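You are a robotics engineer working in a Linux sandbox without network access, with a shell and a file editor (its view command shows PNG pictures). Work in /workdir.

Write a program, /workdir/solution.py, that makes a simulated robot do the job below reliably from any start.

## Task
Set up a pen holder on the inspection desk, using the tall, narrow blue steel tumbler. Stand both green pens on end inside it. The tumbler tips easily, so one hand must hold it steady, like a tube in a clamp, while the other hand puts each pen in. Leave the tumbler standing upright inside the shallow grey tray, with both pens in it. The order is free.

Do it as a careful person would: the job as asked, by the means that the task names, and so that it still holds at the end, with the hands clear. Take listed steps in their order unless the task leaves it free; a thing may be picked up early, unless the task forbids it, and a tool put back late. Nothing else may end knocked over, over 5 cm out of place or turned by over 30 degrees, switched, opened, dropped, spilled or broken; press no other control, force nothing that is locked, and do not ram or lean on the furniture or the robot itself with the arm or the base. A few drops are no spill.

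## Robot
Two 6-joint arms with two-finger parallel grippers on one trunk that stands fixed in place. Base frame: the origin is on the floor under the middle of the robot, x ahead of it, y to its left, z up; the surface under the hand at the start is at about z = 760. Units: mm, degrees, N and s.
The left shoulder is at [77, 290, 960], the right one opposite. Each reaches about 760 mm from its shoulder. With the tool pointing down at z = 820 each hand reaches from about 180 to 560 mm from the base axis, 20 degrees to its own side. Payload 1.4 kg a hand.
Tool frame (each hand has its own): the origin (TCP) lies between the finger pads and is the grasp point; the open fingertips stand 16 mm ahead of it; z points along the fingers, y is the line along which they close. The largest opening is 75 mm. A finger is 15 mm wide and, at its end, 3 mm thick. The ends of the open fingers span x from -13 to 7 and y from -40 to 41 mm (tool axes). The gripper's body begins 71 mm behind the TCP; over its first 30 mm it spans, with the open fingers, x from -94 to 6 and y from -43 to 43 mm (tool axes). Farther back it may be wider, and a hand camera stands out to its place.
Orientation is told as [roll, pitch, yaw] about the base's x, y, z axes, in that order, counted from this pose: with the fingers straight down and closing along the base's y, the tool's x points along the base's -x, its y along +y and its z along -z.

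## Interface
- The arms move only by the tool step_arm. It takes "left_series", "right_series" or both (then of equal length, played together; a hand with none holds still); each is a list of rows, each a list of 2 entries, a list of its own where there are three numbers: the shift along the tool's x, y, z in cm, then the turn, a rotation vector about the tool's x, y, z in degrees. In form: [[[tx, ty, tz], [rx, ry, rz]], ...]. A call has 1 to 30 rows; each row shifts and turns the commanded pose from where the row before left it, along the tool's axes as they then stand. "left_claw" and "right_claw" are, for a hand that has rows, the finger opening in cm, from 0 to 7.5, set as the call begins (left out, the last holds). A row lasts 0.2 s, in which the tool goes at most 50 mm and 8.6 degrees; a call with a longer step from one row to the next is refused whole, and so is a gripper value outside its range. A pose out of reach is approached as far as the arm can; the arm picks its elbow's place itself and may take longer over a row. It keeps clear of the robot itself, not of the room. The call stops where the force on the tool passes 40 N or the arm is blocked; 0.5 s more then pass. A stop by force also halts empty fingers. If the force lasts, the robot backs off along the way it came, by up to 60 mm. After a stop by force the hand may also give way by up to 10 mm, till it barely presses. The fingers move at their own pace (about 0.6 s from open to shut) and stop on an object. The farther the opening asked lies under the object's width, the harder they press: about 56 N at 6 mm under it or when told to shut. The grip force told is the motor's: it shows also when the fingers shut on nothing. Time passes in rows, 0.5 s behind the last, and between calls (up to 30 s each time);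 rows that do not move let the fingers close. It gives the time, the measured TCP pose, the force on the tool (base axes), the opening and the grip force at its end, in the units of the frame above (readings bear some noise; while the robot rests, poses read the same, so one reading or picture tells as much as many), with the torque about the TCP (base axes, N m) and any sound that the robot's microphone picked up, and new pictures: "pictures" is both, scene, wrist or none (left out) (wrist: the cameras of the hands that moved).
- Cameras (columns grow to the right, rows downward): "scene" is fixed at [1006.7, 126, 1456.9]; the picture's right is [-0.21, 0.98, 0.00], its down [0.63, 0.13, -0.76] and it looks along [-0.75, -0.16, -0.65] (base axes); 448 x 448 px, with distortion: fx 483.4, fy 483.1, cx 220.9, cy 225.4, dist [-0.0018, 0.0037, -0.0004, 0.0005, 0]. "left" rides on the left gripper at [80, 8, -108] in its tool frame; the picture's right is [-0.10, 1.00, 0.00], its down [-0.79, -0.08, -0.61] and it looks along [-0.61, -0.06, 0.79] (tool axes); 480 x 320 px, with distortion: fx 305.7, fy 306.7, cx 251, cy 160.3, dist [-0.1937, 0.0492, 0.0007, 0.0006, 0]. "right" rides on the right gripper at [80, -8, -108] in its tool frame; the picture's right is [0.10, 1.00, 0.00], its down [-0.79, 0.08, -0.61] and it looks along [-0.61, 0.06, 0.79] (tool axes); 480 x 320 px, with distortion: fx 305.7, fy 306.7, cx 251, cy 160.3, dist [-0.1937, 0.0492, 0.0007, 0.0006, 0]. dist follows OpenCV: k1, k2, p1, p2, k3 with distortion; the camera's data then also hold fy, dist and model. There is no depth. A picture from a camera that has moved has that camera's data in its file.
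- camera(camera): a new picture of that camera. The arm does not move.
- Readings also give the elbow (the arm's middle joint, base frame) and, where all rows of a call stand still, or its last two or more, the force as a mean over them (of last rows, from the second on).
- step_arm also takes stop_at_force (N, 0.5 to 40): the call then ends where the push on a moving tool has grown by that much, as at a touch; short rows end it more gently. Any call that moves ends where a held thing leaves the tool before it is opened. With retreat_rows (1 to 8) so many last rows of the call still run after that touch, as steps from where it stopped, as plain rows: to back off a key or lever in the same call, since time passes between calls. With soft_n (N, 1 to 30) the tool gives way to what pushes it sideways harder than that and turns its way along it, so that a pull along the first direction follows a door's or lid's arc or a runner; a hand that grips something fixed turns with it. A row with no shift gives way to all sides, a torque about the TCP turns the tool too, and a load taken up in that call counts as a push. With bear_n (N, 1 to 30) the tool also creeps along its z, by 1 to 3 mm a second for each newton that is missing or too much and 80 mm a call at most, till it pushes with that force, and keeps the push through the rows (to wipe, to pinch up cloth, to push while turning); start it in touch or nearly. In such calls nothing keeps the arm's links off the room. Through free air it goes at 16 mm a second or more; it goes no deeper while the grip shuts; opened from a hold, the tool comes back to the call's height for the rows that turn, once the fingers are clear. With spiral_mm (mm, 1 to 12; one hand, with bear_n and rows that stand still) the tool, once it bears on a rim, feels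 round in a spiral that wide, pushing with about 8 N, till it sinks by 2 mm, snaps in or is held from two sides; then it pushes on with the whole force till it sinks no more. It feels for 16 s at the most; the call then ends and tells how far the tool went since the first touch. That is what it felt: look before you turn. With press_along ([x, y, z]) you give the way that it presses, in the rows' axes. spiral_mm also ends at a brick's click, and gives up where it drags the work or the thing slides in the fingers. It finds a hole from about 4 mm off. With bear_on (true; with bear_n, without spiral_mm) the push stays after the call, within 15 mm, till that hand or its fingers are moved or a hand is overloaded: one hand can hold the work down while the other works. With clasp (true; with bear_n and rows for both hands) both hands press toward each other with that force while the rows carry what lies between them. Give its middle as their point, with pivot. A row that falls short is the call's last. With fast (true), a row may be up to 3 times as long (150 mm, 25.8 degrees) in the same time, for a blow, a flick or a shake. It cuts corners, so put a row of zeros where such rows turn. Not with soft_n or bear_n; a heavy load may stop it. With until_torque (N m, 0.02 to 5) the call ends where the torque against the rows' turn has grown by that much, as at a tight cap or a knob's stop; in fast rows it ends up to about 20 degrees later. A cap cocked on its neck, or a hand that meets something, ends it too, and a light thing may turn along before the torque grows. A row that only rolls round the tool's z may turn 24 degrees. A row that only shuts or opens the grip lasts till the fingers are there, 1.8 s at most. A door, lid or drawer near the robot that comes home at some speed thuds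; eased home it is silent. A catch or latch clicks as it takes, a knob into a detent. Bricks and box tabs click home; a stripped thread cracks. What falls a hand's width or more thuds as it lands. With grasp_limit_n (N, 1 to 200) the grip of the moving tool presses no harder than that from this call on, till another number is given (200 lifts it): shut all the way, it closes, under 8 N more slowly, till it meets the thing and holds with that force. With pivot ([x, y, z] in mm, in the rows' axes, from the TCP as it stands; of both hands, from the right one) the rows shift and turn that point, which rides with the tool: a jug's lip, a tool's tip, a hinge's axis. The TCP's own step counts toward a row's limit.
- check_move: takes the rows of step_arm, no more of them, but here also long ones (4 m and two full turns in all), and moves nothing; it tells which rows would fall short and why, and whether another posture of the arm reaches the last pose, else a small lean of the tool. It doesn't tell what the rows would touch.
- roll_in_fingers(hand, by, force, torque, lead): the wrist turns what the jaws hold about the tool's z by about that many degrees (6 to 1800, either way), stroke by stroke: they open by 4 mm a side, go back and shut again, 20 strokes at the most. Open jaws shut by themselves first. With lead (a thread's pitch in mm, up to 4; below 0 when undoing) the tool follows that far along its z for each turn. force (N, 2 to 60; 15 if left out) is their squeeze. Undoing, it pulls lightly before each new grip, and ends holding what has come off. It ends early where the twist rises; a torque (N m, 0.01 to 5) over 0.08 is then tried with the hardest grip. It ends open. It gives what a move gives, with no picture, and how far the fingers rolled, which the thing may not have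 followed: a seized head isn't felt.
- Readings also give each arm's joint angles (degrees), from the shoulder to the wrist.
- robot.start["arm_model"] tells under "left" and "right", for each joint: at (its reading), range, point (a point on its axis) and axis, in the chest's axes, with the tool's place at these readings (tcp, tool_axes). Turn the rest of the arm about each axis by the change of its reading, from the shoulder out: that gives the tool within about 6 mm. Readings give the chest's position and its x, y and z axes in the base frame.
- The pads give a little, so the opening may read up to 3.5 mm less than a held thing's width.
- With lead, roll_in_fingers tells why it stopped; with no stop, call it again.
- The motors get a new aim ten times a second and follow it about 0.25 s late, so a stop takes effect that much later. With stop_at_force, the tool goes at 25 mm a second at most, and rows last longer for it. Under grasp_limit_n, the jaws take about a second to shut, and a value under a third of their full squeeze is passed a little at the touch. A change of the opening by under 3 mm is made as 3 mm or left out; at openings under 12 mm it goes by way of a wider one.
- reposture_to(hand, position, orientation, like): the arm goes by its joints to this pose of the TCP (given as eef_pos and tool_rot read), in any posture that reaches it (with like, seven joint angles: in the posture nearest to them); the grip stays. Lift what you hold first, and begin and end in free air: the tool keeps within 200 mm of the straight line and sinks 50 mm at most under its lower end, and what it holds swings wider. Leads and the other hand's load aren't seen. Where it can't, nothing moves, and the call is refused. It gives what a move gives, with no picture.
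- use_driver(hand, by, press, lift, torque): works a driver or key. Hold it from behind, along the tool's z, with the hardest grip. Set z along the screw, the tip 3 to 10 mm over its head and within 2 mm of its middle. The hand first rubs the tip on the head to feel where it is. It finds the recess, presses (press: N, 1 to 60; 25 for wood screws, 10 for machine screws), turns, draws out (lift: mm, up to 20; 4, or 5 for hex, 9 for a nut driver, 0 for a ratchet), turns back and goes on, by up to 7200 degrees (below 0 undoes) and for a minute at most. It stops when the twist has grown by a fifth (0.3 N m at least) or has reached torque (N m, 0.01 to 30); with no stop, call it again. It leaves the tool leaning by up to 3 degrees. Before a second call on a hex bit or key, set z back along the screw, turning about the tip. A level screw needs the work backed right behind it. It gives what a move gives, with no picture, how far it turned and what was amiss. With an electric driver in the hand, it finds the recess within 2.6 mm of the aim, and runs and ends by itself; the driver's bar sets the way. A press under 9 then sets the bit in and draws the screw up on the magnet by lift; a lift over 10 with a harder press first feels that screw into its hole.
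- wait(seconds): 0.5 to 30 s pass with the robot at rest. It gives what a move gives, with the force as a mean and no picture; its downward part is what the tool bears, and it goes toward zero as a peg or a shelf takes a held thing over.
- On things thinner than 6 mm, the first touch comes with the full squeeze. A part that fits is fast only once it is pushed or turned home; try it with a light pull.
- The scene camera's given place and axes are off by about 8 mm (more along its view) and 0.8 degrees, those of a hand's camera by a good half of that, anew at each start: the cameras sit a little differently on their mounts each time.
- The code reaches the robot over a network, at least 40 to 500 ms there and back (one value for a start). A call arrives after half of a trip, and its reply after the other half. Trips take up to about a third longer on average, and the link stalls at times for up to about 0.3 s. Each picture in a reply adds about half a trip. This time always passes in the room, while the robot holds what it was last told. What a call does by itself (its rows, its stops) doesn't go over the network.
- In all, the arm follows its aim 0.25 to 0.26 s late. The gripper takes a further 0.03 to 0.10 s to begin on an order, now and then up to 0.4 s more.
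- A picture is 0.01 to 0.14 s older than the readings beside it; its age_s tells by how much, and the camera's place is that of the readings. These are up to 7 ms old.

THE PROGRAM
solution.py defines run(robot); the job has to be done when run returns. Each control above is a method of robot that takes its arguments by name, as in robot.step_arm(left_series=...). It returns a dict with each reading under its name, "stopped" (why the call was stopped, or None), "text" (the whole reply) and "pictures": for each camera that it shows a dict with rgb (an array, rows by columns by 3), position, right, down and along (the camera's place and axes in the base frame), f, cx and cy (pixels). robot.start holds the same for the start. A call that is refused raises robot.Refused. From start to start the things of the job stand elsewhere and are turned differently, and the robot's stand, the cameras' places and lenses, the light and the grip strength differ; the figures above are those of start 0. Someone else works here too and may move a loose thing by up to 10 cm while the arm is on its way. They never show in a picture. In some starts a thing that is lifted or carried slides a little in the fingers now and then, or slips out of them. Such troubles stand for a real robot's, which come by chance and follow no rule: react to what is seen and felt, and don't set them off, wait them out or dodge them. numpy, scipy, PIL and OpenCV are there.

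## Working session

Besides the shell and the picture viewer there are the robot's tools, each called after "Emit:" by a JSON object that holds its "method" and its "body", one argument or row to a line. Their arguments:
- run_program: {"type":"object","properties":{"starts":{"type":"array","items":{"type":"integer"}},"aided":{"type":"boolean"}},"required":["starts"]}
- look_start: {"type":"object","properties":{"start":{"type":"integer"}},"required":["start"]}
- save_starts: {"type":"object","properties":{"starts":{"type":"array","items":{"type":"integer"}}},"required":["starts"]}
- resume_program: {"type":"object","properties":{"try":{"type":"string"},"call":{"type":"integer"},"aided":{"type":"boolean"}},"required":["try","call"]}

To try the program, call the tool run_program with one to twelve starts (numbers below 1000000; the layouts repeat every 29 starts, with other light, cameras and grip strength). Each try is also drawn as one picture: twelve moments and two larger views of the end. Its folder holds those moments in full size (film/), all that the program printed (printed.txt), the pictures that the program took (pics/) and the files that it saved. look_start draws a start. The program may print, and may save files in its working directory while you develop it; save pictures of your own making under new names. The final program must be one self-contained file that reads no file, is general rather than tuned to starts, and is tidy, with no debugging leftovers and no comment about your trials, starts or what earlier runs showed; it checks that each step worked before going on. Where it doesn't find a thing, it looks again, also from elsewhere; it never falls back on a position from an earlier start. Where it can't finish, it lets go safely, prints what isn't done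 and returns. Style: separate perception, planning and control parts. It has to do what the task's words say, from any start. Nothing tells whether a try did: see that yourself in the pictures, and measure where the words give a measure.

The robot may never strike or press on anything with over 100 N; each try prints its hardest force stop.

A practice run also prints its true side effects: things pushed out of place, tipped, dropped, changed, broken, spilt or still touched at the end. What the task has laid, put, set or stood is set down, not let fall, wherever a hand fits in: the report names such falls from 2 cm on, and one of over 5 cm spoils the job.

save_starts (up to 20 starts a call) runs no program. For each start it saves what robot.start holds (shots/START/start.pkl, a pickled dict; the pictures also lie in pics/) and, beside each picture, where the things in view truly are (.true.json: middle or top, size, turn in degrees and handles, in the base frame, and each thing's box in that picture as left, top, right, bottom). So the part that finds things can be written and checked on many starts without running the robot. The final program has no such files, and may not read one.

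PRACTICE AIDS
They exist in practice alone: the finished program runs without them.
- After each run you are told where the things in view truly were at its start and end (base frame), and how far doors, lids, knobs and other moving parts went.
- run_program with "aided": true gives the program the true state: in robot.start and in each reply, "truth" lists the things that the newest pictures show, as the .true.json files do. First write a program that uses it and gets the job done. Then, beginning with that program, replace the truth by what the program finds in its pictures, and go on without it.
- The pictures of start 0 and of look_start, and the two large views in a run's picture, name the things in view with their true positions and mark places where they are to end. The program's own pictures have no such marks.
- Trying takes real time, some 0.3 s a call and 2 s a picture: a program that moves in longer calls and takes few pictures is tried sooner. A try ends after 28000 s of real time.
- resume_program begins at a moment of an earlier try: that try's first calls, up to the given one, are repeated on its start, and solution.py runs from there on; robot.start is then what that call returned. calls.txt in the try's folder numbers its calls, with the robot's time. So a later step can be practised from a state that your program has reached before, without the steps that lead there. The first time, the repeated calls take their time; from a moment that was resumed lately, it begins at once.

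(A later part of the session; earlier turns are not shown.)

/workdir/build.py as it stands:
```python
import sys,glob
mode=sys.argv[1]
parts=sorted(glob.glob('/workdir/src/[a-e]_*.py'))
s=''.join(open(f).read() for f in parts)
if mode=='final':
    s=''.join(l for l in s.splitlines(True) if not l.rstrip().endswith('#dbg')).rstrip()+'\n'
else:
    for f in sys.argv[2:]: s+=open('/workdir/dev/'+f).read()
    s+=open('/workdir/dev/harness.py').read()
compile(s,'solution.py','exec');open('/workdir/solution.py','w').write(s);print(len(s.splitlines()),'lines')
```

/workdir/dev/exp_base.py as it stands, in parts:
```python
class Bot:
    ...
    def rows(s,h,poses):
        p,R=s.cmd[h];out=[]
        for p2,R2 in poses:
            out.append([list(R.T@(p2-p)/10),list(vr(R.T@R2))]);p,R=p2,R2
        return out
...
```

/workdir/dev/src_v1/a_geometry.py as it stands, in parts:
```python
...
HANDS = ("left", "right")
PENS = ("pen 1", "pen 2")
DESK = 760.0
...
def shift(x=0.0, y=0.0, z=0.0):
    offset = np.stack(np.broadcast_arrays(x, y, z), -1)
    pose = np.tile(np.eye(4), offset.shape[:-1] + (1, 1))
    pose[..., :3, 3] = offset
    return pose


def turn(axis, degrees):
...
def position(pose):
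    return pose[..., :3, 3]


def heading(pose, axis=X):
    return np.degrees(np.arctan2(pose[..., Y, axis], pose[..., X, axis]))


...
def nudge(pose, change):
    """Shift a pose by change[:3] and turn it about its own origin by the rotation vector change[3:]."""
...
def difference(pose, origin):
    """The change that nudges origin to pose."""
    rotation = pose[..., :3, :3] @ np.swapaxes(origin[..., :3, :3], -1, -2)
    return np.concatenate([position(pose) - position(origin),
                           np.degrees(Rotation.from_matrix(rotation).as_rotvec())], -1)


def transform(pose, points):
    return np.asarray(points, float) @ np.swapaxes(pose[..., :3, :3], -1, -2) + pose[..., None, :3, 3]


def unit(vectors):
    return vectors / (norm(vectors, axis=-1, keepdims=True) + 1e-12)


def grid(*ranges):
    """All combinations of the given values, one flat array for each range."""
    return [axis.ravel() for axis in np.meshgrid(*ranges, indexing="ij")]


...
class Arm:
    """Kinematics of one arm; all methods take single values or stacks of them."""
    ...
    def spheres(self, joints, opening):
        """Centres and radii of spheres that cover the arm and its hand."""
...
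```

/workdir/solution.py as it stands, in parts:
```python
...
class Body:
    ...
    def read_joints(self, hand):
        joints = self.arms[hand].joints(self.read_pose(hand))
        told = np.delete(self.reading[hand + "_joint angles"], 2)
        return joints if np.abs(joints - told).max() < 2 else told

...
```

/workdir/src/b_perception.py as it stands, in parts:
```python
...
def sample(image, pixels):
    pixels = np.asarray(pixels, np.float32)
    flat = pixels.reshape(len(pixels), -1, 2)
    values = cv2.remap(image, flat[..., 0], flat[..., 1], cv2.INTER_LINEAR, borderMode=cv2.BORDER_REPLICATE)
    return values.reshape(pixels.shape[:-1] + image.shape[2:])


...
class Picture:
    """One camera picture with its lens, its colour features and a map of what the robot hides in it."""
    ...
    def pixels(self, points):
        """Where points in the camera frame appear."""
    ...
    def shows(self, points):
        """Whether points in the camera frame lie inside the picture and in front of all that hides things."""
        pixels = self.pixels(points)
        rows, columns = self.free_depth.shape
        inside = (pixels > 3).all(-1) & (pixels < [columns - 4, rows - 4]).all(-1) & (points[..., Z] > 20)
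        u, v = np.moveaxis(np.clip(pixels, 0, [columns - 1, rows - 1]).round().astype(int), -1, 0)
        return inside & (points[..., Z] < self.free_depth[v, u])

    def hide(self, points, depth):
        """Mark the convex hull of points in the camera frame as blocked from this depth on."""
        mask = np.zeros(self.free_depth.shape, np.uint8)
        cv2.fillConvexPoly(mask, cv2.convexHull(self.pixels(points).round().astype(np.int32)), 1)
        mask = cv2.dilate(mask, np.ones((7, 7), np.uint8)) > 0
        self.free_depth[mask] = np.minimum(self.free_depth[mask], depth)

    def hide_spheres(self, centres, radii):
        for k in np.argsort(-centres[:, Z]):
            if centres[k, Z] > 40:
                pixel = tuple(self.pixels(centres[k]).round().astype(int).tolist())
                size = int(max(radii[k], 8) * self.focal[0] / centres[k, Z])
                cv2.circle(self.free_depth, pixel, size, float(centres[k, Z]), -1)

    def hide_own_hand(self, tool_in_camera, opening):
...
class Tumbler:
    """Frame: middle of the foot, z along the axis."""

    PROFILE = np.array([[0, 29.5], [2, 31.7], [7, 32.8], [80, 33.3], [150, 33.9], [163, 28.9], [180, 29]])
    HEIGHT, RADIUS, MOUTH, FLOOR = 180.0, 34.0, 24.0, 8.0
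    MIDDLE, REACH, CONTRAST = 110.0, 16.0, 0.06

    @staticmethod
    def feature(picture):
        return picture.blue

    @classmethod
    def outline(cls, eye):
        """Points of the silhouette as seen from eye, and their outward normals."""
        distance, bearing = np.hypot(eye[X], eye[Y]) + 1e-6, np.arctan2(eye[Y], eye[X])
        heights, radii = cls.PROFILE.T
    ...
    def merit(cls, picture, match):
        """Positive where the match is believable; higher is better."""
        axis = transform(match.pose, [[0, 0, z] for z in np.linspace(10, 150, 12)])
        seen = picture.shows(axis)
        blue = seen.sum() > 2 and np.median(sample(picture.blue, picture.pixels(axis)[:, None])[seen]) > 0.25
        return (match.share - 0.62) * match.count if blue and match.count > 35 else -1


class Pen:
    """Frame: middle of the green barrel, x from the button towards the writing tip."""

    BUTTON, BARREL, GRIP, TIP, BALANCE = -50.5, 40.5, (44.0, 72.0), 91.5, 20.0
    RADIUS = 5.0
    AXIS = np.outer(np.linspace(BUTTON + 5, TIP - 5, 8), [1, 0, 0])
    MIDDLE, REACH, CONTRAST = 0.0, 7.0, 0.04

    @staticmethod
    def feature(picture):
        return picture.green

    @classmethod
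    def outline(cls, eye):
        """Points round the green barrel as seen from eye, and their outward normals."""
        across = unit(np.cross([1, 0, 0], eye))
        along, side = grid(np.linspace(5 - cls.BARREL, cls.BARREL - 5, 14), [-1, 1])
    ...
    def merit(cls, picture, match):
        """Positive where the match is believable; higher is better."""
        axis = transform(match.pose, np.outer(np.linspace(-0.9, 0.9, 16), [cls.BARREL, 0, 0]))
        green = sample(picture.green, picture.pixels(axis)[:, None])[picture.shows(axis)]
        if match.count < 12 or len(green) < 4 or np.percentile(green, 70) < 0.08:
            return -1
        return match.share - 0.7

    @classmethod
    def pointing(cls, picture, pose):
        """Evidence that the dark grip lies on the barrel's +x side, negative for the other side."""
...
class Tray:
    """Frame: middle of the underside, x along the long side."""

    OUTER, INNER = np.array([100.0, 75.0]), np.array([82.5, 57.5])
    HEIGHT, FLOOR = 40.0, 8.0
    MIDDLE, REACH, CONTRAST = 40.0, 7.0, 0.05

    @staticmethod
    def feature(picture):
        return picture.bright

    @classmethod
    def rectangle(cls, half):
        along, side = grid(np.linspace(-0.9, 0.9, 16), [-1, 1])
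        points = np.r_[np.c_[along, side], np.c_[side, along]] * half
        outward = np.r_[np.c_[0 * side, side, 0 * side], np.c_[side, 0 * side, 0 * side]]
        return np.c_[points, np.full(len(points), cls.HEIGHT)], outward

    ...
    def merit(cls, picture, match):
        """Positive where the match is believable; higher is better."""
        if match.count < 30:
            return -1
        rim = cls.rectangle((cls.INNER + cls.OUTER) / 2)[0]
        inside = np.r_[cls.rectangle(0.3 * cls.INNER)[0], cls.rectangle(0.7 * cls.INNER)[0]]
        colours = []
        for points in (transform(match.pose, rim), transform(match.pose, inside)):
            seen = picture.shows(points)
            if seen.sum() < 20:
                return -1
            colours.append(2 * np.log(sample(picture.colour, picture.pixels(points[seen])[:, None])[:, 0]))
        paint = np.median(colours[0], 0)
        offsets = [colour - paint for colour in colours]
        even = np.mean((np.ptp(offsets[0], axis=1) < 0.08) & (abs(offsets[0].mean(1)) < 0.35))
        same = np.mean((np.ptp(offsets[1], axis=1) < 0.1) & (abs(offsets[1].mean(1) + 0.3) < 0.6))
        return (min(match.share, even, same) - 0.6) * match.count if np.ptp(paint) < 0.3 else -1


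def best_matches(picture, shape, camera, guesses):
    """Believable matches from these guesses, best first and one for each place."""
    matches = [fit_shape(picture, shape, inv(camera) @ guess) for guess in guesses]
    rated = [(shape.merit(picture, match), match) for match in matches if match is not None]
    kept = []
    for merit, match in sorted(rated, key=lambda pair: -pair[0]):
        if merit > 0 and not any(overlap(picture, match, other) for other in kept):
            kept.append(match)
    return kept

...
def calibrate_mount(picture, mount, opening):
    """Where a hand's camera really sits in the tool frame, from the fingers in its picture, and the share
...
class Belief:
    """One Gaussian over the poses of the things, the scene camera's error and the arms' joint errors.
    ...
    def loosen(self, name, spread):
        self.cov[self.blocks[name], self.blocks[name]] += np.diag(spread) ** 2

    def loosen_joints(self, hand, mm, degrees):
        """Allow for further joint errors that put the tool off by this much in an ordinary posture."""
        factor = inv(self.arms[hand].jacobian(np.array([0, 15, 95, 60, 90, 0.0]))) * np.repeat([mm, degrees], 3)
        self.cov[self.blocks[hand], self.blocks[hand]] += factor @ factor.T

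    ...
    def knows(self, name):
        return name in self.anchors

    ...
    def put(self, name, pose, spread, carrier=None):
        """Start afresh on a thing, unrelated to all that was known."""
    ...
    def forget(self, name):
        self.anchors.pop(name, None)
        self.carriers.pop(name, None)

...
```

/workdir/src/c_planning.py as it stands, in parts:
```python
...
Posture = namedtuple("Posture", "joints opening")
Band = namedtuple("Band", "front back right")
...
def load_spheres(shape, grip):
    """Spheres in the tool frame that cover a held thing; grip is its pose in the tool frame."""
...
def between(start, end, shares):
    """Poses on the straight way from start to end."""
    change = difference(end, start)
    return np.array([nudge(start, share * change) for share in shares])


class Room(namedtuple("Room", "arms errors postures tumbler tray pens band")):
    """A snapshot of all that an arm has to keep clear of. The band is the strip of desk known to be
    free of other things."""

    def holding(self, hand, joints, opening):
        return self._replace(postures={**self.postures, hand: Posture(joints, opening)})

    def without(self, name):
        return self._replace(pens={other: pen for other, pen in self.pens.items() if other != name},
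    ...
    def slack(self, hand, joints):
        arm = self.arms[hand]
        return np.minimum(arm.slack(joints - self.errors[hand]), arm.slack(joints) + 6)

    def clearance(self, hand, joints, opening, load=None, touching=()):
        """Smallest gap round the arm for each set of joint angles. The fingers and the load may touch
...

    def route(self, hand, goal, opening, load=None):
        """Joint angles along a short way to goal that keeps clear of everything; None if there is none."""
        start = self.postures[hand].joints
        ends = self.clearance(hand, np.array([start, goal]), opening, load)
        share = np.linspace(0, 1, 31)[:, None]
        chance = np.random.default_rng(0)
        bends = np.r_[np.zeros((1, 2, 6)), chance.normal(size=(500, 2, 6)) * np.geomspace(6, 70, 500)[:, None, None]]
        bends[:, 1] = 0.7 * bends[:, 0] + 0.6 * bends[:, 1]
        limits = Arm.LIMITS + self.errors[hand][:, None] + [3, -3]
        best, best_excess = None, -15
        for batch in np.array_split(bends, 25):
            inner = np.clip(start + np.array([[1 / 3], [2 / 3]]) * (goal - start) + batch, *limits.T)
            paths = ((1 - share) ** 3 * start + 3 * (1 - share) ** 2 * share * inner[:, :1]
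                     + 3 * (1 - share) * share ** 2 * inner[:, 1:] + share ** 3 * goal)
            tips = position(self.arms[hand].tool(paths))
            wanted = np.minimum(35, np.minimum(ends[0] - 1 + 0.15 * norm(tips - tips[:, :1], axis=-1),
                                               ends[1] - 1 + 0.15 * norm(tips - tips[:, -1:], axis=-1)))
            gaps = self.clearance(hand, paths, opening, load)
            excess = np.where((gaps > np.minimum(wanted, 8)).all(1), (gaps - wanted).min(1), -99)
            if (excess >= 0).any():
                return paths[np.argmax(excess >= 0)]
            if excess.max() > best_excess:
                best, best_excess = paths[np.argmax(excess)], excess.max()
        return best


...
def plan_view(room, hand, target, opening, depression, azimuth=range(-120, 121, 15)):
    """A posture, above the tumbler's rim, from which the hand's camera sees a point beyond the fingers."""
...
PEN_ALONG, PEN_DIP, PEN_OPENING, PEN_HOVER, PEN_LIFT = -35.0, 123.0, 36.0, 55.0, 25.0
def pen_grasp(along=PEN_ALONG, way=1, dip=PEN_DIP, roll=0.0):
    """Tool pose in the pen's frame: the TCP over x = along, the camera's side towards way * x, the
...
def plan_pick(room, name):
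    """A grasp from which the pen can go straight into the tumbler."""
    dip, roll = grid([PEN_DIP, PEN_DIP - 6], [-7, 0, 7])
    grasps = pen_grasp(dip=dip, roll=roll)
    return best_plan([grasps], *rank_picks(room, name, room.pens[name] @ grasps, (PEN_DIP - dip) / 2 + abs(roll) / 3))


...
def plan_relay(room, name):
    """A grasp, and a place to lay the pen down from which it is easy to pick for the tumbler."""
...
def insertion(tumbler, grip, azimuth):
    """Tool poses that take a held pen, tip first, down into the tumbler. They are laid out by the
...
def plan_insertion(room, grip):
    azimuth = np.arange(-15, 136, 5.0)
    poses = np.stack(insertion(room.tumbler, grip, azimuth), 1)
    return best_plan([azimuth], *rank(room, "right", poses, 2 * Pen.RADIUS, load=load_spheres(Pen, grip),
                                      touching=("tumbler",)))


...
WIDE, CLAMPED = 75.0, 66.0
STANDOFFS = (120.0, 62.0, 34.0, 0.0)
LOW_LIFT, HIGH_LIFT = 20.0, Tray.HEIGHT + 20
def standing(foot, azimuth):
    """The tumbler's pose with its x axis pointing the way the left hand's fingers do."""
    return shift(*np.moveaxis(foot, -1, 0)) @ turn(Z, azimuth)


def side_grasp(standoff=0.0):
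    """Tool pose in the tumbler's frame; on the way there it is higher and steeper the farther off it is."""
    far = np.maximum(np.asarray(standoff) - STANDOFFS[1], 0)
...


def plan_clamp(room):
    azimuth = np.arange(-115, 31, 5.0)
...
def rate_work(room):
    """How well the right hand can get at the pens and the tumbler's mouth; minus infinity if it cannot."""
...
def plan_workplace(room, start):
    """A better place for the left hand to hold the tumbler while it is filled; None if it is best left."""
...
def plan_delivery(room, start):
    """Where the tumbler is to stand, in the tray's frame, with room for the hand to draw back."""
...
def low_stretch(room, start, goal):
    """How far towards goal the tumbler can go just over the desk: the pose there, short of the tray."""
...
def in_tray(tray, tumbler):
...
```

```bash
cd /workdir && cat > src/d_control.py <<'E'
# ======================================================================================
# Control
# ======================================================================================

class Setback(Exception):
    """A step did not work out."""


class Body:
    """Moves the arms and keeps the latest readings. Poses given and returned are true poses: the readings
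    corrected by the believed joint errors."""

    def __init__(self, robot):
        self.robot = robot
        self.arms = {hand: Arm(hand, robot.start["chest position"]) for hand in HANDS}
        self.belief = Belief(self.arms)
        self.take_in(robot.start)
        self.aims = {hand: self.read_pose(hand) for hand in HANDS}

    def take_in(self, reading):
        self.reading = reading
        for hand in HANDS:
            joints = self.arms[hand].joints(self.read_pose(hand))
            told = np.delete(reading[hand + "_joint angles"], 2)
            self.belief.read_joints[hand] = joints if np.abs(joints - told).max() < 2 else told

    def read_pose(self, hand):
        pose = shift(*self.reading[hand + "_eef_pos"])
        pose[:3, :3] = Rotation.from_euler("xyz", self.reading[hand + "_tool_rot"], degrees=True).as_matrix()
        return pose @ turn(Y, 180)

    def tool(self, hand):
        return self.belief.tool(hand)

    def opening(self, hand):
        return self.reading[hand + "_grip_width"]

    def step(self, hand, aims, opening=None, **options):
        """Play aims for the readings as rows."""
        if opening is not None:
            options[hand + "_claw"] = opening / 10
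        before, aims = self.belief.read_joints[hand], np.array(aims)
        steps = difference(inv(np.r_[[self.aims[hand]], aims[:-1]]) @ aims, np.eye(4))
        options[hand + "_series"] = [[(step[:3] / 10).tolist(), step[3:].tolist()] for step in steps]
        try:
            self.take_in(self.robot.step_arm(**options))
        except self.robot.Refused as refusal:
            raise Setback(f"a move was refused: {refusal}") from None
        cut_short = self.reading["stopped"] or any("out of reach" in key for key in self.reading)
        self.aims[hand] = self.read_pose(hand) if cut_short or "bear_n" in options else aims[-1]
        moved = np.sqrt(min(1, 0.03 + np.abs(self.belief.read_joints[hand] - before).max() / 60))
        self.belief.loosen_joints(hand, 2.5 * moved, 0.7 * moved)
        if self.reading["stopped"]:
            raise Setback(self.reading["stopped"])

    def follow(self, hand, path, pace=30.0, **options):
        """Move along true joint angles, easing in and out, at up to pace mm a row."""
        arm = self.arms[hand]
        path = np.r_[[self.belief.joints(hand)], path] - self.belief.error(hand)
        poses = arm.tool(path)
        steps = difference(poses[1:], poses[:-1])
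        lengths = np.maximum(norm(steps[:, :3], axis=1) / pace, norm(steps[:, 3:], axis=1) / min(6, pace / 3))
        ends = np.r_[0, np.cumsum(lengths + 1e-6)]
        speeds = np.ones(int(ends[-1]) + 2)
        speeds[[0, -1]] = 0.5
        marks = np.cumsum(speeds) / speeds.sum() * ends[-1]
        lead = difference(self.aims[hand], poses[0])
        aims = [nudge(pose, lead) for pose in arm.tool(np.stack([np.interp(marks, ends, q) for q in path.T], -1))]
        aims.append(aims[-1])
        for first in range(0, len(aims), 30):
            self.step(hand, aims[first:first + 30], **options)
        if norm(position(self.read_pose(hand)) - position(poses[-1])) > 35:
            raise Setback(f"the {hand} hand did not arrive")

    def slide(self, hand, target, pace=15.0, **options):
        """Move the tool straight to a pose."""
        path = self.arms[hand].joints(between(self.tool(hand), target, np.linspace(0.1, 1, 10)))
        if np.isnan(path).any():
            raise Setback(f"the {hand} hand cannot reach")
        self.follow(hand, path, pace, **options)

    def settle(self, hand, target, mm=2.0, tries=4, **options):
        """Move straight to a pose and work the soft joints closer to it; gives the distance left."""
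        for attempt in range(tries + 1):
            error = difference(target, self.tool(hand))
            print("      settle", error)  #dbg
            if attempt == tries or (norm(error[:3]) < mm and norm(error[3:]) < 0.7 * mm):
                return norm(error[:3])
            self.slide(hand, nudge(self.tool(hand), error * (1 if attempt < 2 else 0.7)), **options)

    def grip(self, hand, opening, rows=4, **options):
        self.step(hand, [self.aims[hand]] * rows, opening, **options)

    def press_down(self, hand, force, rows, **options):
        down = -self.tool(hand)[Z, :3]
        self.step(hand, [self.aims[hand]] * rows, bear_n=force, press_along=down.tolist(), **options)

    def touch_down(self, hand, height, force=3):
        """Sink until the hand or its load meets something, which is expected with the TCP at this height;
        gives how much higher it was."""
        for _ in range(4):
            before = self.tool(hand)[Z, 3]
            self.press_down(hand, force, 7)
            now = self.tool(hand)[Z, 3]
            if before - now < 4 or now < height - 14:
                break
        print("      touched", now - height)  #dbg
        return now - height


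View = namedtuple("View", "picture camera")


class Eyes:
    """Takes pictures and keeps the belief up to date with what they show."""

    def __init__(self, body):
        self.body, self.belief = body, body.belief
        self.told_mounts, self.mounts, self.pointing = {}, {}, {}
        for hand in HANDS:
            picture = Picture(body.robot.start["pictures"][hand])
            self.told_mounts[hand] = inv(body.read_pose(hand)) @ picture.pose
            self.mounts[hand], share = calibrate_mount(picture, self.told_mounts[hand], body.opening(hand))
            print("  mount", hand, difference(self.mounts[hand], self.told_mounts[hand]), share)  #dbg

    def view(self, source, data=None):
        """A picture, and a function that gives its camera's true pose for a state of the belief."""
        body, belief = self.body, self.belief
        picture = Picture(data or body.robot.camera(camera=source)["pictures"][source])
        if source == "scene":
            def camera(state=None):
                return nudge(picture.pose, belief.error("scene", state))
        else:
            picture.hide_own_hand(inv(self.mounts[source]), body.opening(source))

            def camera(state=None):
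                return belief.tool(source, state) @ self.mounts[source]
        for hand in HANDS:
            if hand != source:
                centres, radii = body.arms[hand].spheres(belief.joints(hand), body.opening(hand))
                picture.hide_spheres(transform(inv(camera()), centres), radii)
        return View(picture, camera)

    def fuse(self, view, name, shape, match):
        """Take in a match, turned by its shape's symmetry to agree with the believed pose."""
        angle = heading(inv(view.camera() @ match.pose) @ self.belief.pose(name))
        spin = turn(Z, angle if shape is Tumbler else 180 * round(angle / 180))
        match = match._replace(pose=match.pose @ spin, points=transform(inv(spin), match.points))
        return self.belief.fuse(name, *view, match, 25)

    def adopt(self, view, name, shape, match):
        """Begin anew on a thing that rests where a match shows it."""
        seen = view.camera() @ match.pose
        height, tray = DESK + shape.REST, self.belief.pose("tray")
        if shape is Tumbler and tray is not None and in_tray(tray, seen):
            height += Tray.FLOOR
        sight = position(seen) - position(view.camera())
        x, y, _ = position(seen) + sight * np.clip((height - seen[Z, 3]) / sight[Z], -0.1, 0.1)
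        pose = shift(x, y, height) @ turn(Z, heading(seen))
        return shape.is_whole(match) and self.belief.adopt(name, pose, shape.SPREAD, *view, match)

    def track(self, view, name, shape, offsets=(np.eye(4),)):
        """Confirm a thing near where it is believed to be."""
        guesses = self.belief.pose(name) @ np.array(offsets)
        return any(self.fuse(view, name, shape, match)
                   for match in best_matches(view.picture, shape, view.camera(), guesses)[:1])

    def find(self, view, name, shape):
        """Look for the tumbler or the tray: first where it is believed to be, then all over the desk."""
        known = self.belief.knows(name)
        if known and self.track(view, name, shape):
            return True
        if name in self.belief.carriers:
            return False
        for match in best_matches(view.picture, shape, view.camera(), shape.guesses(view.picture, view.camera())):
            if (known and self.fuse(view, name, shape, match)) or self.adopt(view, name, shape, match):
                return True
        self.forget_if_gone(view, name, shape)
        return False

    def forget_if_gone(self, view, name, shape):
        if self.belief.knows(name) and shape.is_gone(view.picture, inv(view.camera()) @ self.belief.pose(name)):
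            print("      gone", name)  #dbg
            self.belief.forget(name)

    def hide_tumbler(self, view):
        if self.belief.knows("tumbler"):
            pose = inv(view.camera()) @ self.belief.pose("tumbler")
            points = transform(pose, Tumbler.outline(position(inv(pose)))[0])
            if len(points) and points[:, Z].min() > 20:
                view.picture.hide(points, points[:, Z].mean())

    def find_pens(self, view, names):
        """Match the pens that lie on the desk in a picture to these names; gives the names that were seen."""
        picture, belief, seen, strangers = view.picture, self.belief, [], []

        def nearest_unseen(match):
            place = position(view.camera() @ match.pose)
            return min(((norm(position(belief.pose(name)) - place) if belief.knows(name) else np.inf, name)
                        for name in names if name not in seen), default=(np.inf, None))

        guesses = Pen.guesses(picture, view.camera()) + [belief.pose(name) for name in names if belief.knows(name)]
        for match in best_matches(picture, Pen, view.camera(), guesses):
            distance, name = nearest_unseen(match)
            if distance < 60 and self.fuse(view, name, Pen, match):
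                seen.append(name)
            else:
                strangers.append(match)
        for name in names:
            if name not in seen:
                self.forget_if_gone(view, name, Pen)
        for match in strangers:
            distance, name = nearest_unseen(match)
            unknown = [other for other in names if not belief.knows(other)]
            if distance > 30 and unknown:
                distance, name = 0, unknown[0]
            if distance < 130 and self.adopt(view, name, Pen, match):
                seen.append(name)
                self.pointing[name] = 0
        for name in seen:
            self.pointing[name] += Pen.pointing(picture, inv(view.camera()) @ belief.pose(name))
            print("      pointing", name, round(self.pointing[name], 2))  #dbg
            if self.pointing[name] < 0:
                belief.anchors[name] = belief.anchors[name] @ turn(Z, 180)
            self.pointing[name] = min(abs(self.pointing[name]), 0.3)
        return seen


E
cat > src/e_task.py <<'E'
class Job:
    """The steps of the job. Each checks its own outcome and raises Setback where it failed."""

    PARK = np.array([-15, 0, 95, 60, 90, 0.0])

    def __init__(self, robot):
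        self.body = Body(robot)
        self.eyes, self.belief = Eyes(self.body), self.body.belief
        self.loose = list(PENS)
        self.clamped = False
        self.band = Band(np.inf, -np.inf, np.inf)
        for source in ("scene",) + HANDS:
            self.survey(source, robot.start["pictures"][source])

    # ---- Looking

    def lying(self):
        return [name for name in self.loose if name not in self.belief.carriers]

    def survey(self, source, data=None):
        """Look for all things in one picture; gives the names of those seen."""
        view, seen = self.eyes.view(source, data), []
        if self.eyes.track(view, "tumbler", Tumbler) if self.clamped else self.eyes.find(view, "tumbler", Tumbler):
            seen.append("tumbler")
        self.eyes.hide_tumbler(view)
        if self.eyes.find(view, "tray", Tray):
            seen.append("tray")
        return seen + self.eyes.find_pens(view, self.lying())

    def search(self, names):
        """Look from one place after another until all these things have been seen afresh."""
        missing = set(names) - set(self.survey("scene"))
        for hand, y in (("right", -200), ("left", 250), ("right", 50), ("left", 0), ("right", -400), ("right", 250)):
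            if missing and not (hand == "left" and self.clamped):
                room = self.room()
                target = np.array([np.clip((room.band.front + room.band.back) / 2, 350, 550), y, DESK])
                plan = plan_view(room, hand, target, WIDE, (40, 55, 70))
                if plan is not None:
                    self.go(hand, plan.joints[0], WIDE)
                    missing -= set(self.survey(hand) + self.survey("scene"))
        return not missing

    def room(self):
        belief = self.belief
        tumbler = None if "tumbler" in belief.carriers else belief.pose("tumbler")
        pens = {name: belief.pose(name) for name in self.lying() if belief.knows(name)}
        self.band = widened(self.band, tumbler, belief.pose("tray"), pens.values())
        postures = {hand: Posture(belief.joints(hand), self.body.opening(hand)) for hand in HANDS}
        return Room(self.body.arms, {hand: belief.error(hand) for hand in HANDS}, postures, tumbler,
                    belief.pose("tray"), pens, self.band if np.isfinite(self.band.back) else Band(250, 650, -400))

    # ---- Getting about

    def go(self, hand, joints, opening, load=None):
        """Move through free air to a posture; with a load the grip stays as it is."""
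        path = self.room().route(hand, joints, opening, load)
        if path is None:
            raise Setback(f"there is no clear way for the {hand} arm")
        self.body.follow(hand, path[1:], opening=opening if load is None else None)

    def park(self, hand):
        if np.abs(self.belief.joints(hand) - self.PARK).max() > 10:
            self.go(hand, self.PARK, PEN_OPENING)

    def rise(self, hand, mm):
        self.body.slide(hand, shift(z=mm) @ self.body.tool(hand))

    def holds(self, hand, width):
        return abs(self.body.opening(hand) - width) < 5

    # ---- The tumbler

    def clamp(self):
        """Close the left hand round the standing tumbler."""
        body, belief = self.body, self.belief
        self.park("right")
        plan = require(plan_clamp(self.room()), "the left hand cannot get round the tumbler")
        middle = position(belief.pose("tumbler")) + [0, 0, 100]
        lookout = plan_view(self.room(), "left", middle, WIDE, (30, 40, 50), plan.choice[0] + np.arange(-30, 31, 10))
        if lookout is not None:
            self.go("left", lookout.joints[0], WIDE)
            require("tumbler" in self.survey("left"), "the left hand does not see the tumbler")
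            plan = require(plan_clamp(self.room()), "the left hand cannot get round the tumbler")
        self.go("left", plan.joints[0], WIDE)

        def target(standoff):
            return standing(position(belief.pose("tumbler")), plan.choice[0]) @ side_grasp(standoff)

        for standoff, tolerance in zip(STANDOFFS, (15, 5, 2.5)):
            for _ in range(3):
                body.settle("left", target(standoff), tolerance / 2)
                belief.loosen("tumbler", (2, 2, 0, 0, 0, 0))
                require(self.eyes.find(self.eyes.view("left"), "tumbler", Tumbler), "the tumbler is out of sight")
                offset = norm(position(target(standoff)) - position(body.tool("left")))
                require(offset < 20 + tolerance, "the tumbler has been moved")
                if offset < tolerance:
                    break
        require(body.settle("left", target(0), tries=2, pace=8) < 8, "the left hand is held up")
        view = self.eyes.view("left")
        require(not Tumbler.is_gone(view.picture, inv(view.camera()) @ belief.pose("tumbler")), "the tumbler is gone")
        body.grip("left", 0, 6, grasp_limit_n=12)
        require(self.holds("left", CLAMPED), "the left hand missed the tumbler")
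        body.grip("left", 0, 2, grasp_limit_n=200)
        belief.loosen("tumbler", (2, 2, 0, 0.7, 0.7, 0))
        self.clamped = True

    def held_pose(self):
        """The clamped tumbler's pose, upright and turned with the hand."""
        return standing(position(self.belief.pose("tumbler")), heading(self.body.tool("left"), Z))

    def bring(self, pose, mm=3.0):
        """Move the carried tumbler to a pose."""
        self.body.settle("left", pose @ inv(self.belief.grip("tumbler")), mm, 3, pace=12)
        require(self.holds("left", CLAMPED), "the tumbler has slipped from the fingers")

    def carry(self, goal):
        """Carry the tumbler low over the desk, higher over the tray's rim, and stand it at goal()."""
        belief = self.belief
        if "tumbler" not in belief.carriers:
            belief.put("tumbler", self.held_pose(), (2, 2, 2, 1, 1, 1), "left")
        start = self.held_pose()
        halt, all_the_way = low_stretch(self.room(), start, goal())
        if start[Z, 3] < DESK + LOW_LIFT:
            self.bring(shift(z=DESK + LOW_LIFT - start[Z, 3]) @ start, 5)
        self.bring(shift(z=max(start[Z, 3] - halt[Z, 3], 0)) @ halt, 5)
        if not all_the_way:
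            self.bring(shift(z=DESK + HIGH_LIFT - halt[Z, 3]) @ halt)
        for _ in range(4):
            belief.loosen("tumbler", (3, 3, 3, 1.5, 1.5, 1.5))
            self.survey("scene")
            above = shift(z=DESK + (LOW_LIFT if all_the_way else HIGH_LIFT) - goal()[Z, 3]) @ goal()
            if norm(difference(above, belief.pose("tumbler"))[:3]) < 6:
                break
            self.bring(shift(z=above[Z, 3] - belief.pose("tumbler")[Z, 3]) @ self.held_pose(), 4)
            self.bring(above)
        self.stand(goal())

    def stand(self, pose):
        """Lower the carried tumbler until it stands."""
        body, belief = self.body, self.belief
        self.bring(shift(z=10) @ pose)
        height = body.touch_down("left", (pose @ inv(belief.grip("tumbler")))[Z, 3])
        require(height < 15, "the tumbler came down on something")
        x, y, _ = position(belief.pose("tumbler"))
        belief.put("tumbler", shift(x, y, pose[Z, 3]), (5, 5, 0.5, 1, 1, 0.1))

    def unclamp(self):
        """Open the left hand and draw it back from the tumbler."""
        body = self.body
        body.grip("left", WIDE)
        self.clamped = False
        tool = body.tool("left")
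        away = turn(Z, heading(tool, Z)) @ [-1, 0, 0.15, 0]
        body.slide("left", shift(*(70 * away[:3])) @ tool, pace=8)

    def deliver(self):
        """Stand the filled tumbler in the tray and let go."""
        self.park("right")
        self.search(["tray"])
        require(self.belief.knows("tray"), "the tray was not found")
        self.park("right")
        plan = require(plan_delivery(self.room(), self.held_pose()), "the tray is out of reach")
        self.carry(lambda: self.belief.pose("tray") @ plan.choice[0])
        self.unclamp()
        self.park("left")

    # ---- The pens

    def pick(self, name, hover, grasp):
        """Close the right hand on a lying pen; grasp is the tool pose in the pen's frame."""
        body, belief = self.body, self.belief
        self.go("right", hover, PEN_OPENING)

        def look(height):
            """How far the hand is from its place over the pen, in the pen's frame."""
            belief.loosen(name, (2, 2, 0, 0, 0, 1.5))
            view = self.eyes.view("right")
            self.eyes.hide_tumbler(view)
            require(name in self.eyes.find_pens(view, self.lying()), "the pen is not where it was")
            offset = difference(inv(belief.pose(name)) @ body.tool("right"), shift(z=height) @ grasp)
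            print("      offset", height, offset)  #dbg
            require(norm(offset[:2]) < 30 and norm(offset[3:]) < 15, "the pen has been moved")
            return offset

        for height, tolerance in ((PEN_HOVER, 12), (20, 5)):
            for _ in range(3):
                body.settle("right", shift(z=height) @ belief.pose(name) @ grasp, tolerance / 2, 3)
                if norm(look(height)[:2]) < tolerance:
                    break
        body.settle("right", shift(z=9) @ belief.pose(name) @ grasp, 1.5, 3)
        require(body.touch_down("right", (belief.pose(name) @ grasp)[Z, 3]) < 9, "the fingers came down on something")
        require(norm(look(0)[:2]) < 8, "the fingers came down beside their place")
        along = position(inv(belief.pose(name)) @ body.tool("right"))[X] - grasp[X, 3]
        body.press_down("right", 2, 7, opening=0, grasp_limit_n=22)
        require(self.holds("right", 10), "the fingers missed the pen")
        belief.put(name, body.tool("right") @ inv(shift(along) @ grasp), (3, 1, 3, 1, 2, 1), "right")

    def lift_pen(self, mm):
        self.rise("right", mm)
        require(self.holds("right", 10), "the pen has slipped from the fingers")

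    def lay_down(self, name, place):
        """Move the held pen just over the desk to a place, and let go of it there."""
        body, belief = self.body, self.belief
        tool = inv(belief.grip(name))
        way = between(belief.pose(name), shift(z=PEN_LIFT) @ place, np.linspace(0.05, 1, 20)) @ tool
        body.follow("right", body.arms["right"].joints(way), 18)
        body.settle("right", shift(z=10) @ place @ tool, 3, 2)
        body.touch_down("right", (place @ tool)[Z, 3], 2)
        body.grip("right", PEN_OPENING)
        self.let_lie(name)
        self.rise("right", PEN_HOVER + 10)

    def let_lie(self, name):
        pen = self.belief.pose(name)
        self.belief.put(name, shift(*position(pen)[:2], DESK + Pen.REST) @ turn(Z, heading(pen)), (8, 8, 0.5, 0.1, 0.1, 6))

    def fetch(self):
        """Take up a pen for the tumbler, or else move a pen or the tumbler so that this can be done."""
        room = self.room()
        workplace = plan_workplace(room, self.held_pose()) if rate_work(room) < -20 * (1 + len(room.pens)) else None
        if workplace is not None:
            self.park("right")
            self.carry(lambda: workplace)
            return
        picks = [(plan, name) for name in room.pens for plan in [plan_pick(room, name)] if plan is not None]
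        plan, name = max(picks, key=lambda pair: pair[0].score, default=(None, None))
        if plan is None or plan.score < -18:
            relays = [(plan, name) for name in room.pens for plan in [plan_relay(room, name)] if plan is not None]
            if relays:
                plan, name = max(relays, key=lambda pair: pair[0].score)
                print("  relay", name, plan.score, position(room.pens[name]), position(plan.choice[1]), heading(plan.choice[1]))  #dbg
                self.pick(name, plan.joints[0], plan.choice[0])
                self.lift_pen(PEN_LIFT)
                self.lay_down(name, plan.choice[1])
                return
        require(plan, "no pen is within reach")
        print("  pick", name, plan.score, position(room.pens[name]), heading(room.pens[name]))  #dbg
        self.pick(name, plan.joints[0], plan.choice[0])
        self.lift_pen(PEN_HOVER)

    def check_pen(self, name, sources):
        """See how the held pen sits in the fingers and where the tumbler is."""
        self.belief.loosen(name, (3, 0.3, 3, 0.5, 4, 0.5))
        slips = shift(*grid([0], [0], [-9, 0, 9])) [:, None] @ turn(Y, np.array([0, -9, 9]))
        for source in sources:
            view = self.eyes.view(source)
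            self.eyes.track(view, "tumbler", Tumbler)
            seen = self.eyes.track(view, name, Pen, slips.reshape(-1, 4, 4))
            print("      in hand", source, seen, difference(self.belief.grip(name), inv(pen_grasp())))  #dbg
        require(self.holds("right", 10), "the pen has slipped from the fingers")

    def insert(self, name):
        """Lower the held pen into the clamped tumbler as far as the fingers go, and let go of it."""
        body, belief = self.body, self.belief
        plan = require(plan_insertion(self.room(), belief.grip(name)), "the tumbler's mouth is out of reach")

        def stages():
            return insertion(belief.pose("tumbler"), belief.grip(name), plan.choice[0])

        self.go("right", plan.joints[0], 2 * Pen.RADIUS, load_spheres(Pen, belief.grip(name)))
        self.check_pen(name, ("right", "scene"))
        body.slide("right", stages().raised, 20)
        body.settle("right", stages().over, 3, 3)
        self.check_pen(name, ("scene",))
        body.settle("right", stages().over, 3, 3)
        require(self.holds("left", CLAMPED), "the left hand has lost the tumbler")
        body.settle("right", stages().entering, 5, 1, pace=10)
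        require(body.settle("right", stages().entered, 3, 3, pace=12) < 10, "the pen does not go in")
        self.check_pen(name, ("right", "scene"))
        body.settle("right", shift(z=30) @ stages().home, 1.5, 3, pace=8)
        self.check_pen(name, ("right",))
        body.settle("right", shift(z=20) @ stages().home, 1.5, 3, pace=8)
        depth = body.settle("right", stages().home, 2, 2, pace=6)
        print("      home", difference(stages().home, body.tool("right")))  #dbg
        self.eyes.view("scene")  #dbg
        self.eyes.view("right")  #dbg
        require(depth < 12 and self.holds("right", 10), "the fingers do not go into the tumbler")
        body.grip("right", 18)
        self.loose.remove(name)
        belief.forget(name)
        self.rise("right", 70)
        self.eyes.view("right")  #dbg

    # ---- The whole job

    def advance(self):
        """Do the next step; True once the job is done."""
        belief = self.belief
        held = [name for name in self.loose if name in belief.carriers]
        if held:
            self.insert(held[0])
        elif not belief.knows("tumbler"):
            require(self.search(["tumbler"]), "the tumbler was not found")
        elif self.loose and not any(belief.knows(name) for name in self.loose):
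            require(self.search(self.loose[:1]), "a pen was not found")
        elif self.clamped:
            self.fetch() if self.loose else self.deliver()
        elif self.loose or not self.delivered():
            self.clamp()
        else:
            return True
        return False

    def delivered(self):
        return self.search(["tumbler", "tray"]) and in_tray(self.belief.pose("tray"), self.belief.pose("tumbler"))

    def recover(self):
        """After a setback: note what the hands still hold, get them clear, and look again."""
        body, belief = self.body, self.belief
        for name in self.loose:
            if name in belief.carriers and not self.holds("right", 10):
                belief.forget(name)
        if self.clamped and not self.holds("left", CLAMPED):
            self.clamped = False
            belief.put("tumbler", shift(*position(belief.pose("tumbler"))[:2], DESK), (15, 15, 4, 0.1, 0.1, 0.1))
        held = [name for name in self.loose if name in belief.carriers]
        load = load_spheres(Pen, belief.grip(held[0])) if held else None
        self.rise("right", self.room().headroom("right", load))
        if not self.clamped and self.room().clearance("left", belief.joints("left"), WIDE) < 15:
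            self.unclamp()
        self.survey("scene")


def require(outcome, trouble):
    if not outcome:
        raise Setback(trouble)
    return outcome


def run(robot):
    job = Job(robot)
    for _ in range(10):
        try:
            while not job.advance():
                pass
            print("Done: both pens stand in the tumbler, and the tumbler stands in the tray.")
            return
        except Setback as trouble:
            print("Setback:", trouble)
            job.recover()
    print("Not done")
E
python3 - <<'E'
p='/workdir/src/c_planning.py';s=open(p).read()
s=s.replace('''    def route(self, hand''','''    def headroom(self, hand, load=None):
        """How far the hand has to rise straight up to be well clear of everything."""
        joints, opening = self.postures[hand]
        heights = np.arange(0, 181, 20.0)
        raised = self.arms[hand].joints(shift(z=heights) @ self.arms[hand].tool(joints))
        gaps = np.where(self.slack(hand, raised) > -3, self.clearance(hand, raised, opening, load), -99)
        return heights[np.argmax(np.minimum(gaps, 45) - heights / 12)]

    def route(self, hand''')
s=s.replace('''class Room(namedtuple''','''def widened(band, tumbler, tray, pens):
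    """The band, grown to take in the desk under these things."""
    front, back, right = band
    extents = [(pen @ shift(Pen.BALANCE), 15, Pen.AXIS - [Pen.BALANCE, 0, 0]) for pen in pens]
    extents += [(tumbler, 30, Tumbler.RADIUS * np.r_[np.eye(3), -np.eye(3)]), (tray, 60, Tray.rectangle(Tray.OUTER)[0])]
    for pose, supported, points in extents:
        if pose is not None:
            front, right = min(front, pose[X, 3] - supported), min(right, pose[Y, 3] - 130)
            back = max(back, transform(pose, points)[:, X].max())
    return Band(front, back, right)


class Room(namedtuple''')
open(p,'w').write(s)

p='/workdir/src/b_perception.py';s=open(p).read()
s=s.replace('''    MIDDLE, REACH, CONTRAST = 110.0, 16.0, 0.06
''','''    MIDDLE, REACH, CONTRAST = 110.0, 16.0, 0.06
    REST, SPREAD = 0.0, (60, 60, 0.5, 0.1, 0.1, 0.1)
''')
s=s.replace('''    MIDDLE, REACH, CONTRAST = 0.0, 7.0, 0.04
''','''    MIDDLE, REACH, CONTRAST = 0.0, 7.0, 0.04
    REST, SPREAD = RADIUS, (60, 60, 0.5, 0.1, 0.1, 30)
''')
s=s.replace('''    MIDDLE, REACH, CONTRAST = 40.0, 7.0, 0.05
''','''    MIDDLE, REACH, CONTRAST = 40.0, 7.0, 0.05
    REST, SPREAD = 0.0, (60, 60, 0.5, 0.1, 0.1, 30)
''')
s=s.replace('''    def hide(self, points, depth):''','''    def values(self, feature, pose, points):
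        """A feature at those points of a frame that the picture shows."""
        points = transform(pose, points)
        return sample(feature, self.pixels(points)[:, None])[self.shows(points), 0]

    def hide(self, points, depth):''')
s=s.replace('''        axis = transform(match.pose, [[0, 0, z] for z in np.linspace(10, 150, 12)])
        seen = picture.shows(axis)
        blue = seen.sum() > 2 and np.median(sample(picture.blue, picture.pixels(axis)[:, None])[seen]) > 0.25
        return (match.share - 0.62) * match.count if blue and match.count > 35 else -1
''','''        blue = picture.values(picture.blue, match.pose, cls.AXIS)
        return (match.share - 0.62) * match.count if len(blue) > 2 and np.median(blue) > 0.25 and match.count > 25 else -1

    @staticmethod
    def is_whole(match):
        return match.share > 0.72 and match.count > 40

    @classmethod
    def is_gone(cls, picture, pose):
        blue = picture.values(picture.blue, pose, cls.AXIS)
        return len(blue) > 3 and np.percentile(blue, 70) < 0.2
''')
s=s.replace('''    HEIGHT, RADIUS, MOUTH, FLOOR = 180.0, 34.0, 24.0, 8.0
''','''    HEIGHT, RADIUS, MOUTH, FLOOR = 180.0, 34.0, 24.0, 8.0
    AXIS = np.outer(np.linspace(10, 150, 15), [0, 0, 1])
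''')
s=s.replace('''        axis = transform(match.pose, np.outer(np.linspace(-0.9, 0.9, 16), [cls.BARREL, 0, 0]))
        green = sample(picture.green, picture.pixels(axis)[:, None])[picture.shows(axis)]
        if match.count < 12 or len(green) < 4 or np.percentile(green, 70) < 0.08:
            return -1
        return match.share - 0.7
''','''        green = cls.greenness(picture, match.pose, np.linspace(-36, 36, 16))
        if match.count < 12 or len(green) < 4 or np.percentile(green, 70) < 0.08:
            return -1
        beyond = cls.greenness(picture, match.pose, [-58, -54, -50, 50, 54, 58])
        return match.share - 0.7 - 0.06 * np.sum(beyond > 0.6 * np.median(green))

    @classmethod
    def greenness(cls, picture, pose, stations):
        """The strongest green across the pen at those stations along it that the picture shows."""
        across = unit(np.cross([1, 0, 0], position(inv(pose))))
        points = transform(pose, np.outer(stations, [1, 0, 0])[:, None] + np.outer([-3, -1, 1, 3], across))
        return sample(picture.green, picture.pixels(points)).max(1)[picture.shows(points).all(1)]

    @staticmethod
    def is_whole(match):
        return match.count > 20

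    @classmethod
    def is_gone(cls, picture, pose):
        green = [cls.greenness(picture, pose @ shift(y=y), np.linspace(-36, 36, 16)) for y in (-8, 0, 8)]
        return len(green[1]) > 8 and all(np.mean(values > 0.06) < 0.3 for values in green if len(values))
''')
s=s.replace('''        return (min(match.share, even, same) - 0.6) * match.count if np.ptp(paint) < 0.3 else -1
''','''        return (min(match.share, even, same) - 0.6) * match.count if np.ptp(paint) < 0.3 else -1

    @classmethod
    def is_whole(cls, match):
        sides = [np.sum(match.points[:, axis] == way * cls.INNER[axis]) for axis in (X, Y) for way in (-1, 1)]
        return match.share > 0.72 and sorted(sides)[1] > 6 and min(sides) > 2

    @staticmethod
    def is_gone(picture, pose):
        """Plain grey tells too little; the tray is only ever replaced by a sighting elsewhere."""
        return False
''')
open(p,'w').write(s)
E
cat > dev/harness.py <<'E'
import pickle, time as _time, builtins as _b, traceback as _tb
np.set_printoptions(precision=1,suppress=True,linewidth=220,legacy='1.25')
_trace=open('trace.txt','w',buffering=1)
def print(*a,**k):
    _b.print(*a,**k,file=_trace)
    if a and isinstance(a[0],str) and not a[0].startswith(' '): _b.print(f'[{_rec.n()}]',*a,**k)
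class Recorder:
    def __init__(s,robot): s.r=robot;s.start=robot.start;s.Refused=robot.Refused;s.log=[('start',{},robot.start)];s.states={}
    def n(s): return len(s.log)-1
    def __getattr__(s,name):
        def call(**kw):
            r=getattr(s.r,name)(**kw);s.log.append((name,kw,r))
            if name=='step_arm':
                h='left' if 'left_series' in kw else 'right'
                ex={k:v for k,v in r.items() if not k.startswith(('left_','right_','chest','text','pictures','truth','stopped in')) and 'joints allow' not in k and k!='t' and v is not None}
                print(f"    #{s.n()} {h[0]} n{len(kw[h+'_series'])}",{k:v for k,v in kw.items() if 'series' not in k and k!='press_along'} or '','t',r['t'],r[h+'_eef_pos'],'F',r.get(h+'_mean force',r[h+'_wrist_force']),'w',r[h+'_grip_width'],r[h+'_finger_force'],ex or '')
            else:
                tr=[(t['name'][-5:],*[round(v) for v in t['centre']],round(t['yaw']),t['tilt']) for t in r.get('truth',[]) if t['name'] in('pen','steel tumbler','sample tray') and 'centre' in t]
                print(f"    #{s.n()} {name}",*kw.values(),*tr)
            return r
        return call
_view=Eyes.view
def _v(self,source,data=None):
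    import copy
    v=_view(self,source,data);b=self.belief
    _rec.states[(_rec.n(),source)]=copy.deepcopy(dict(mean=b.mean,cov=b.cov,anchors=b.anchors,carriers=b.carriers,read_joints=b.read_joints,mounts=self.mounts,pointing=self.pointing,reading={k:x for k,x in self.body.reading.items() if k not in('pictures','truth')}))
    return v
Eyes.view=_v
_run=run
def run(robot):
    global _rec
    _rec=Recorder(robot)
    try: _run(_rec)
    finally:
        pickle.dump(_rec.log,open('log.pkl','wb'));pickle.dump(_rec.states,open('states.pkl','wb'));print('cpu',round(_time.process_time()))
E
python3 build.py dev
```

```text
1665 lines
```

Emit:
{"method": "run_program", "body": {
  "starts": [0],
  "aided": true
}}

```text
start 0: the program ran to its end; ended at 260 s after 184 calls; force stops 0; side effects: none; picture: runs/008_start0/film.png
truly, at the start (base frame, mm): steel tumbler middle [345.0, 8.0, 850.0], turned 156.0 degrees; pen middle [507.0, -242.0, 765.0], turned 7.0 degrees; flask top [345.0, 8.0, 768.0], turned 156.0 degrees; pen middle [488.0, -130.0, 765.0], turned 154.0 degrees; sample tray top [451.0, 229.0, 768.0], turned 63.0 degrees; sample tray middle [451.0, 229.0, 780.0], turned 63.0 degrees; head route card middle [610.0, -150.0, 760.0], turned -87.0 degrees; cord route card middle [610.0, 180.0, 760.0], turned -90.0 degrees; ink pad middle [650.0, 0.0, 768.0], turned -90.0 degrees; QC PASS stamp middle [610.0, 330.0, 799.0], turned -90.0 degrees; qc desk right drawer middle [544.0, -248.0, 604.0], slid to 0.0 (shut 0.0, open 427.0)
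truly, at the end (base frame, mm): steel tumbler middle [453.0, 228.0, 858.0], turned -177.0 degrees; sample tray middle [451.0, 229.0, 780.0], turned 63.0 degrees; QC PASS stamp middle [610.0, 330.0, 799.0], turned -90.0 degrees; grey rag middle [682.0, -475.0, 773.0], its own corners [[654.0, -383.0, 761.0], [716.0, -465.0, 762.0], [702.0, -588.0, 764.0], [593.0, -483.0, 762.0]], 38% lying open; cord route card middle [610.0, 180.0, 760.0], turned -90.0 degrees; head route card middle [610.0, -150.0, 760.0], turned -87.0 degrees; carbon brush middle [730.0, -260.0, 767.0], turned -93.0 degrees
truly, parts that move: qc desk right drawer slides from 0 (shut) to 427 (open) mm: 0 at the start, 0 to 0 on the way, 0 at the end; qc desk left drawer slides from 0 (shut) to 427 (open) mm: 0 at the start, 0 to 0 on the way, 0 at the end
[109] Setback: the pen is not where it was
[116] Setback: the pen has been moved
[120] Setback: the pen has been moved
[184] Done: both pens stand in the tumbler, and the tumbler stands in the tray.
[184] cpu 12
```

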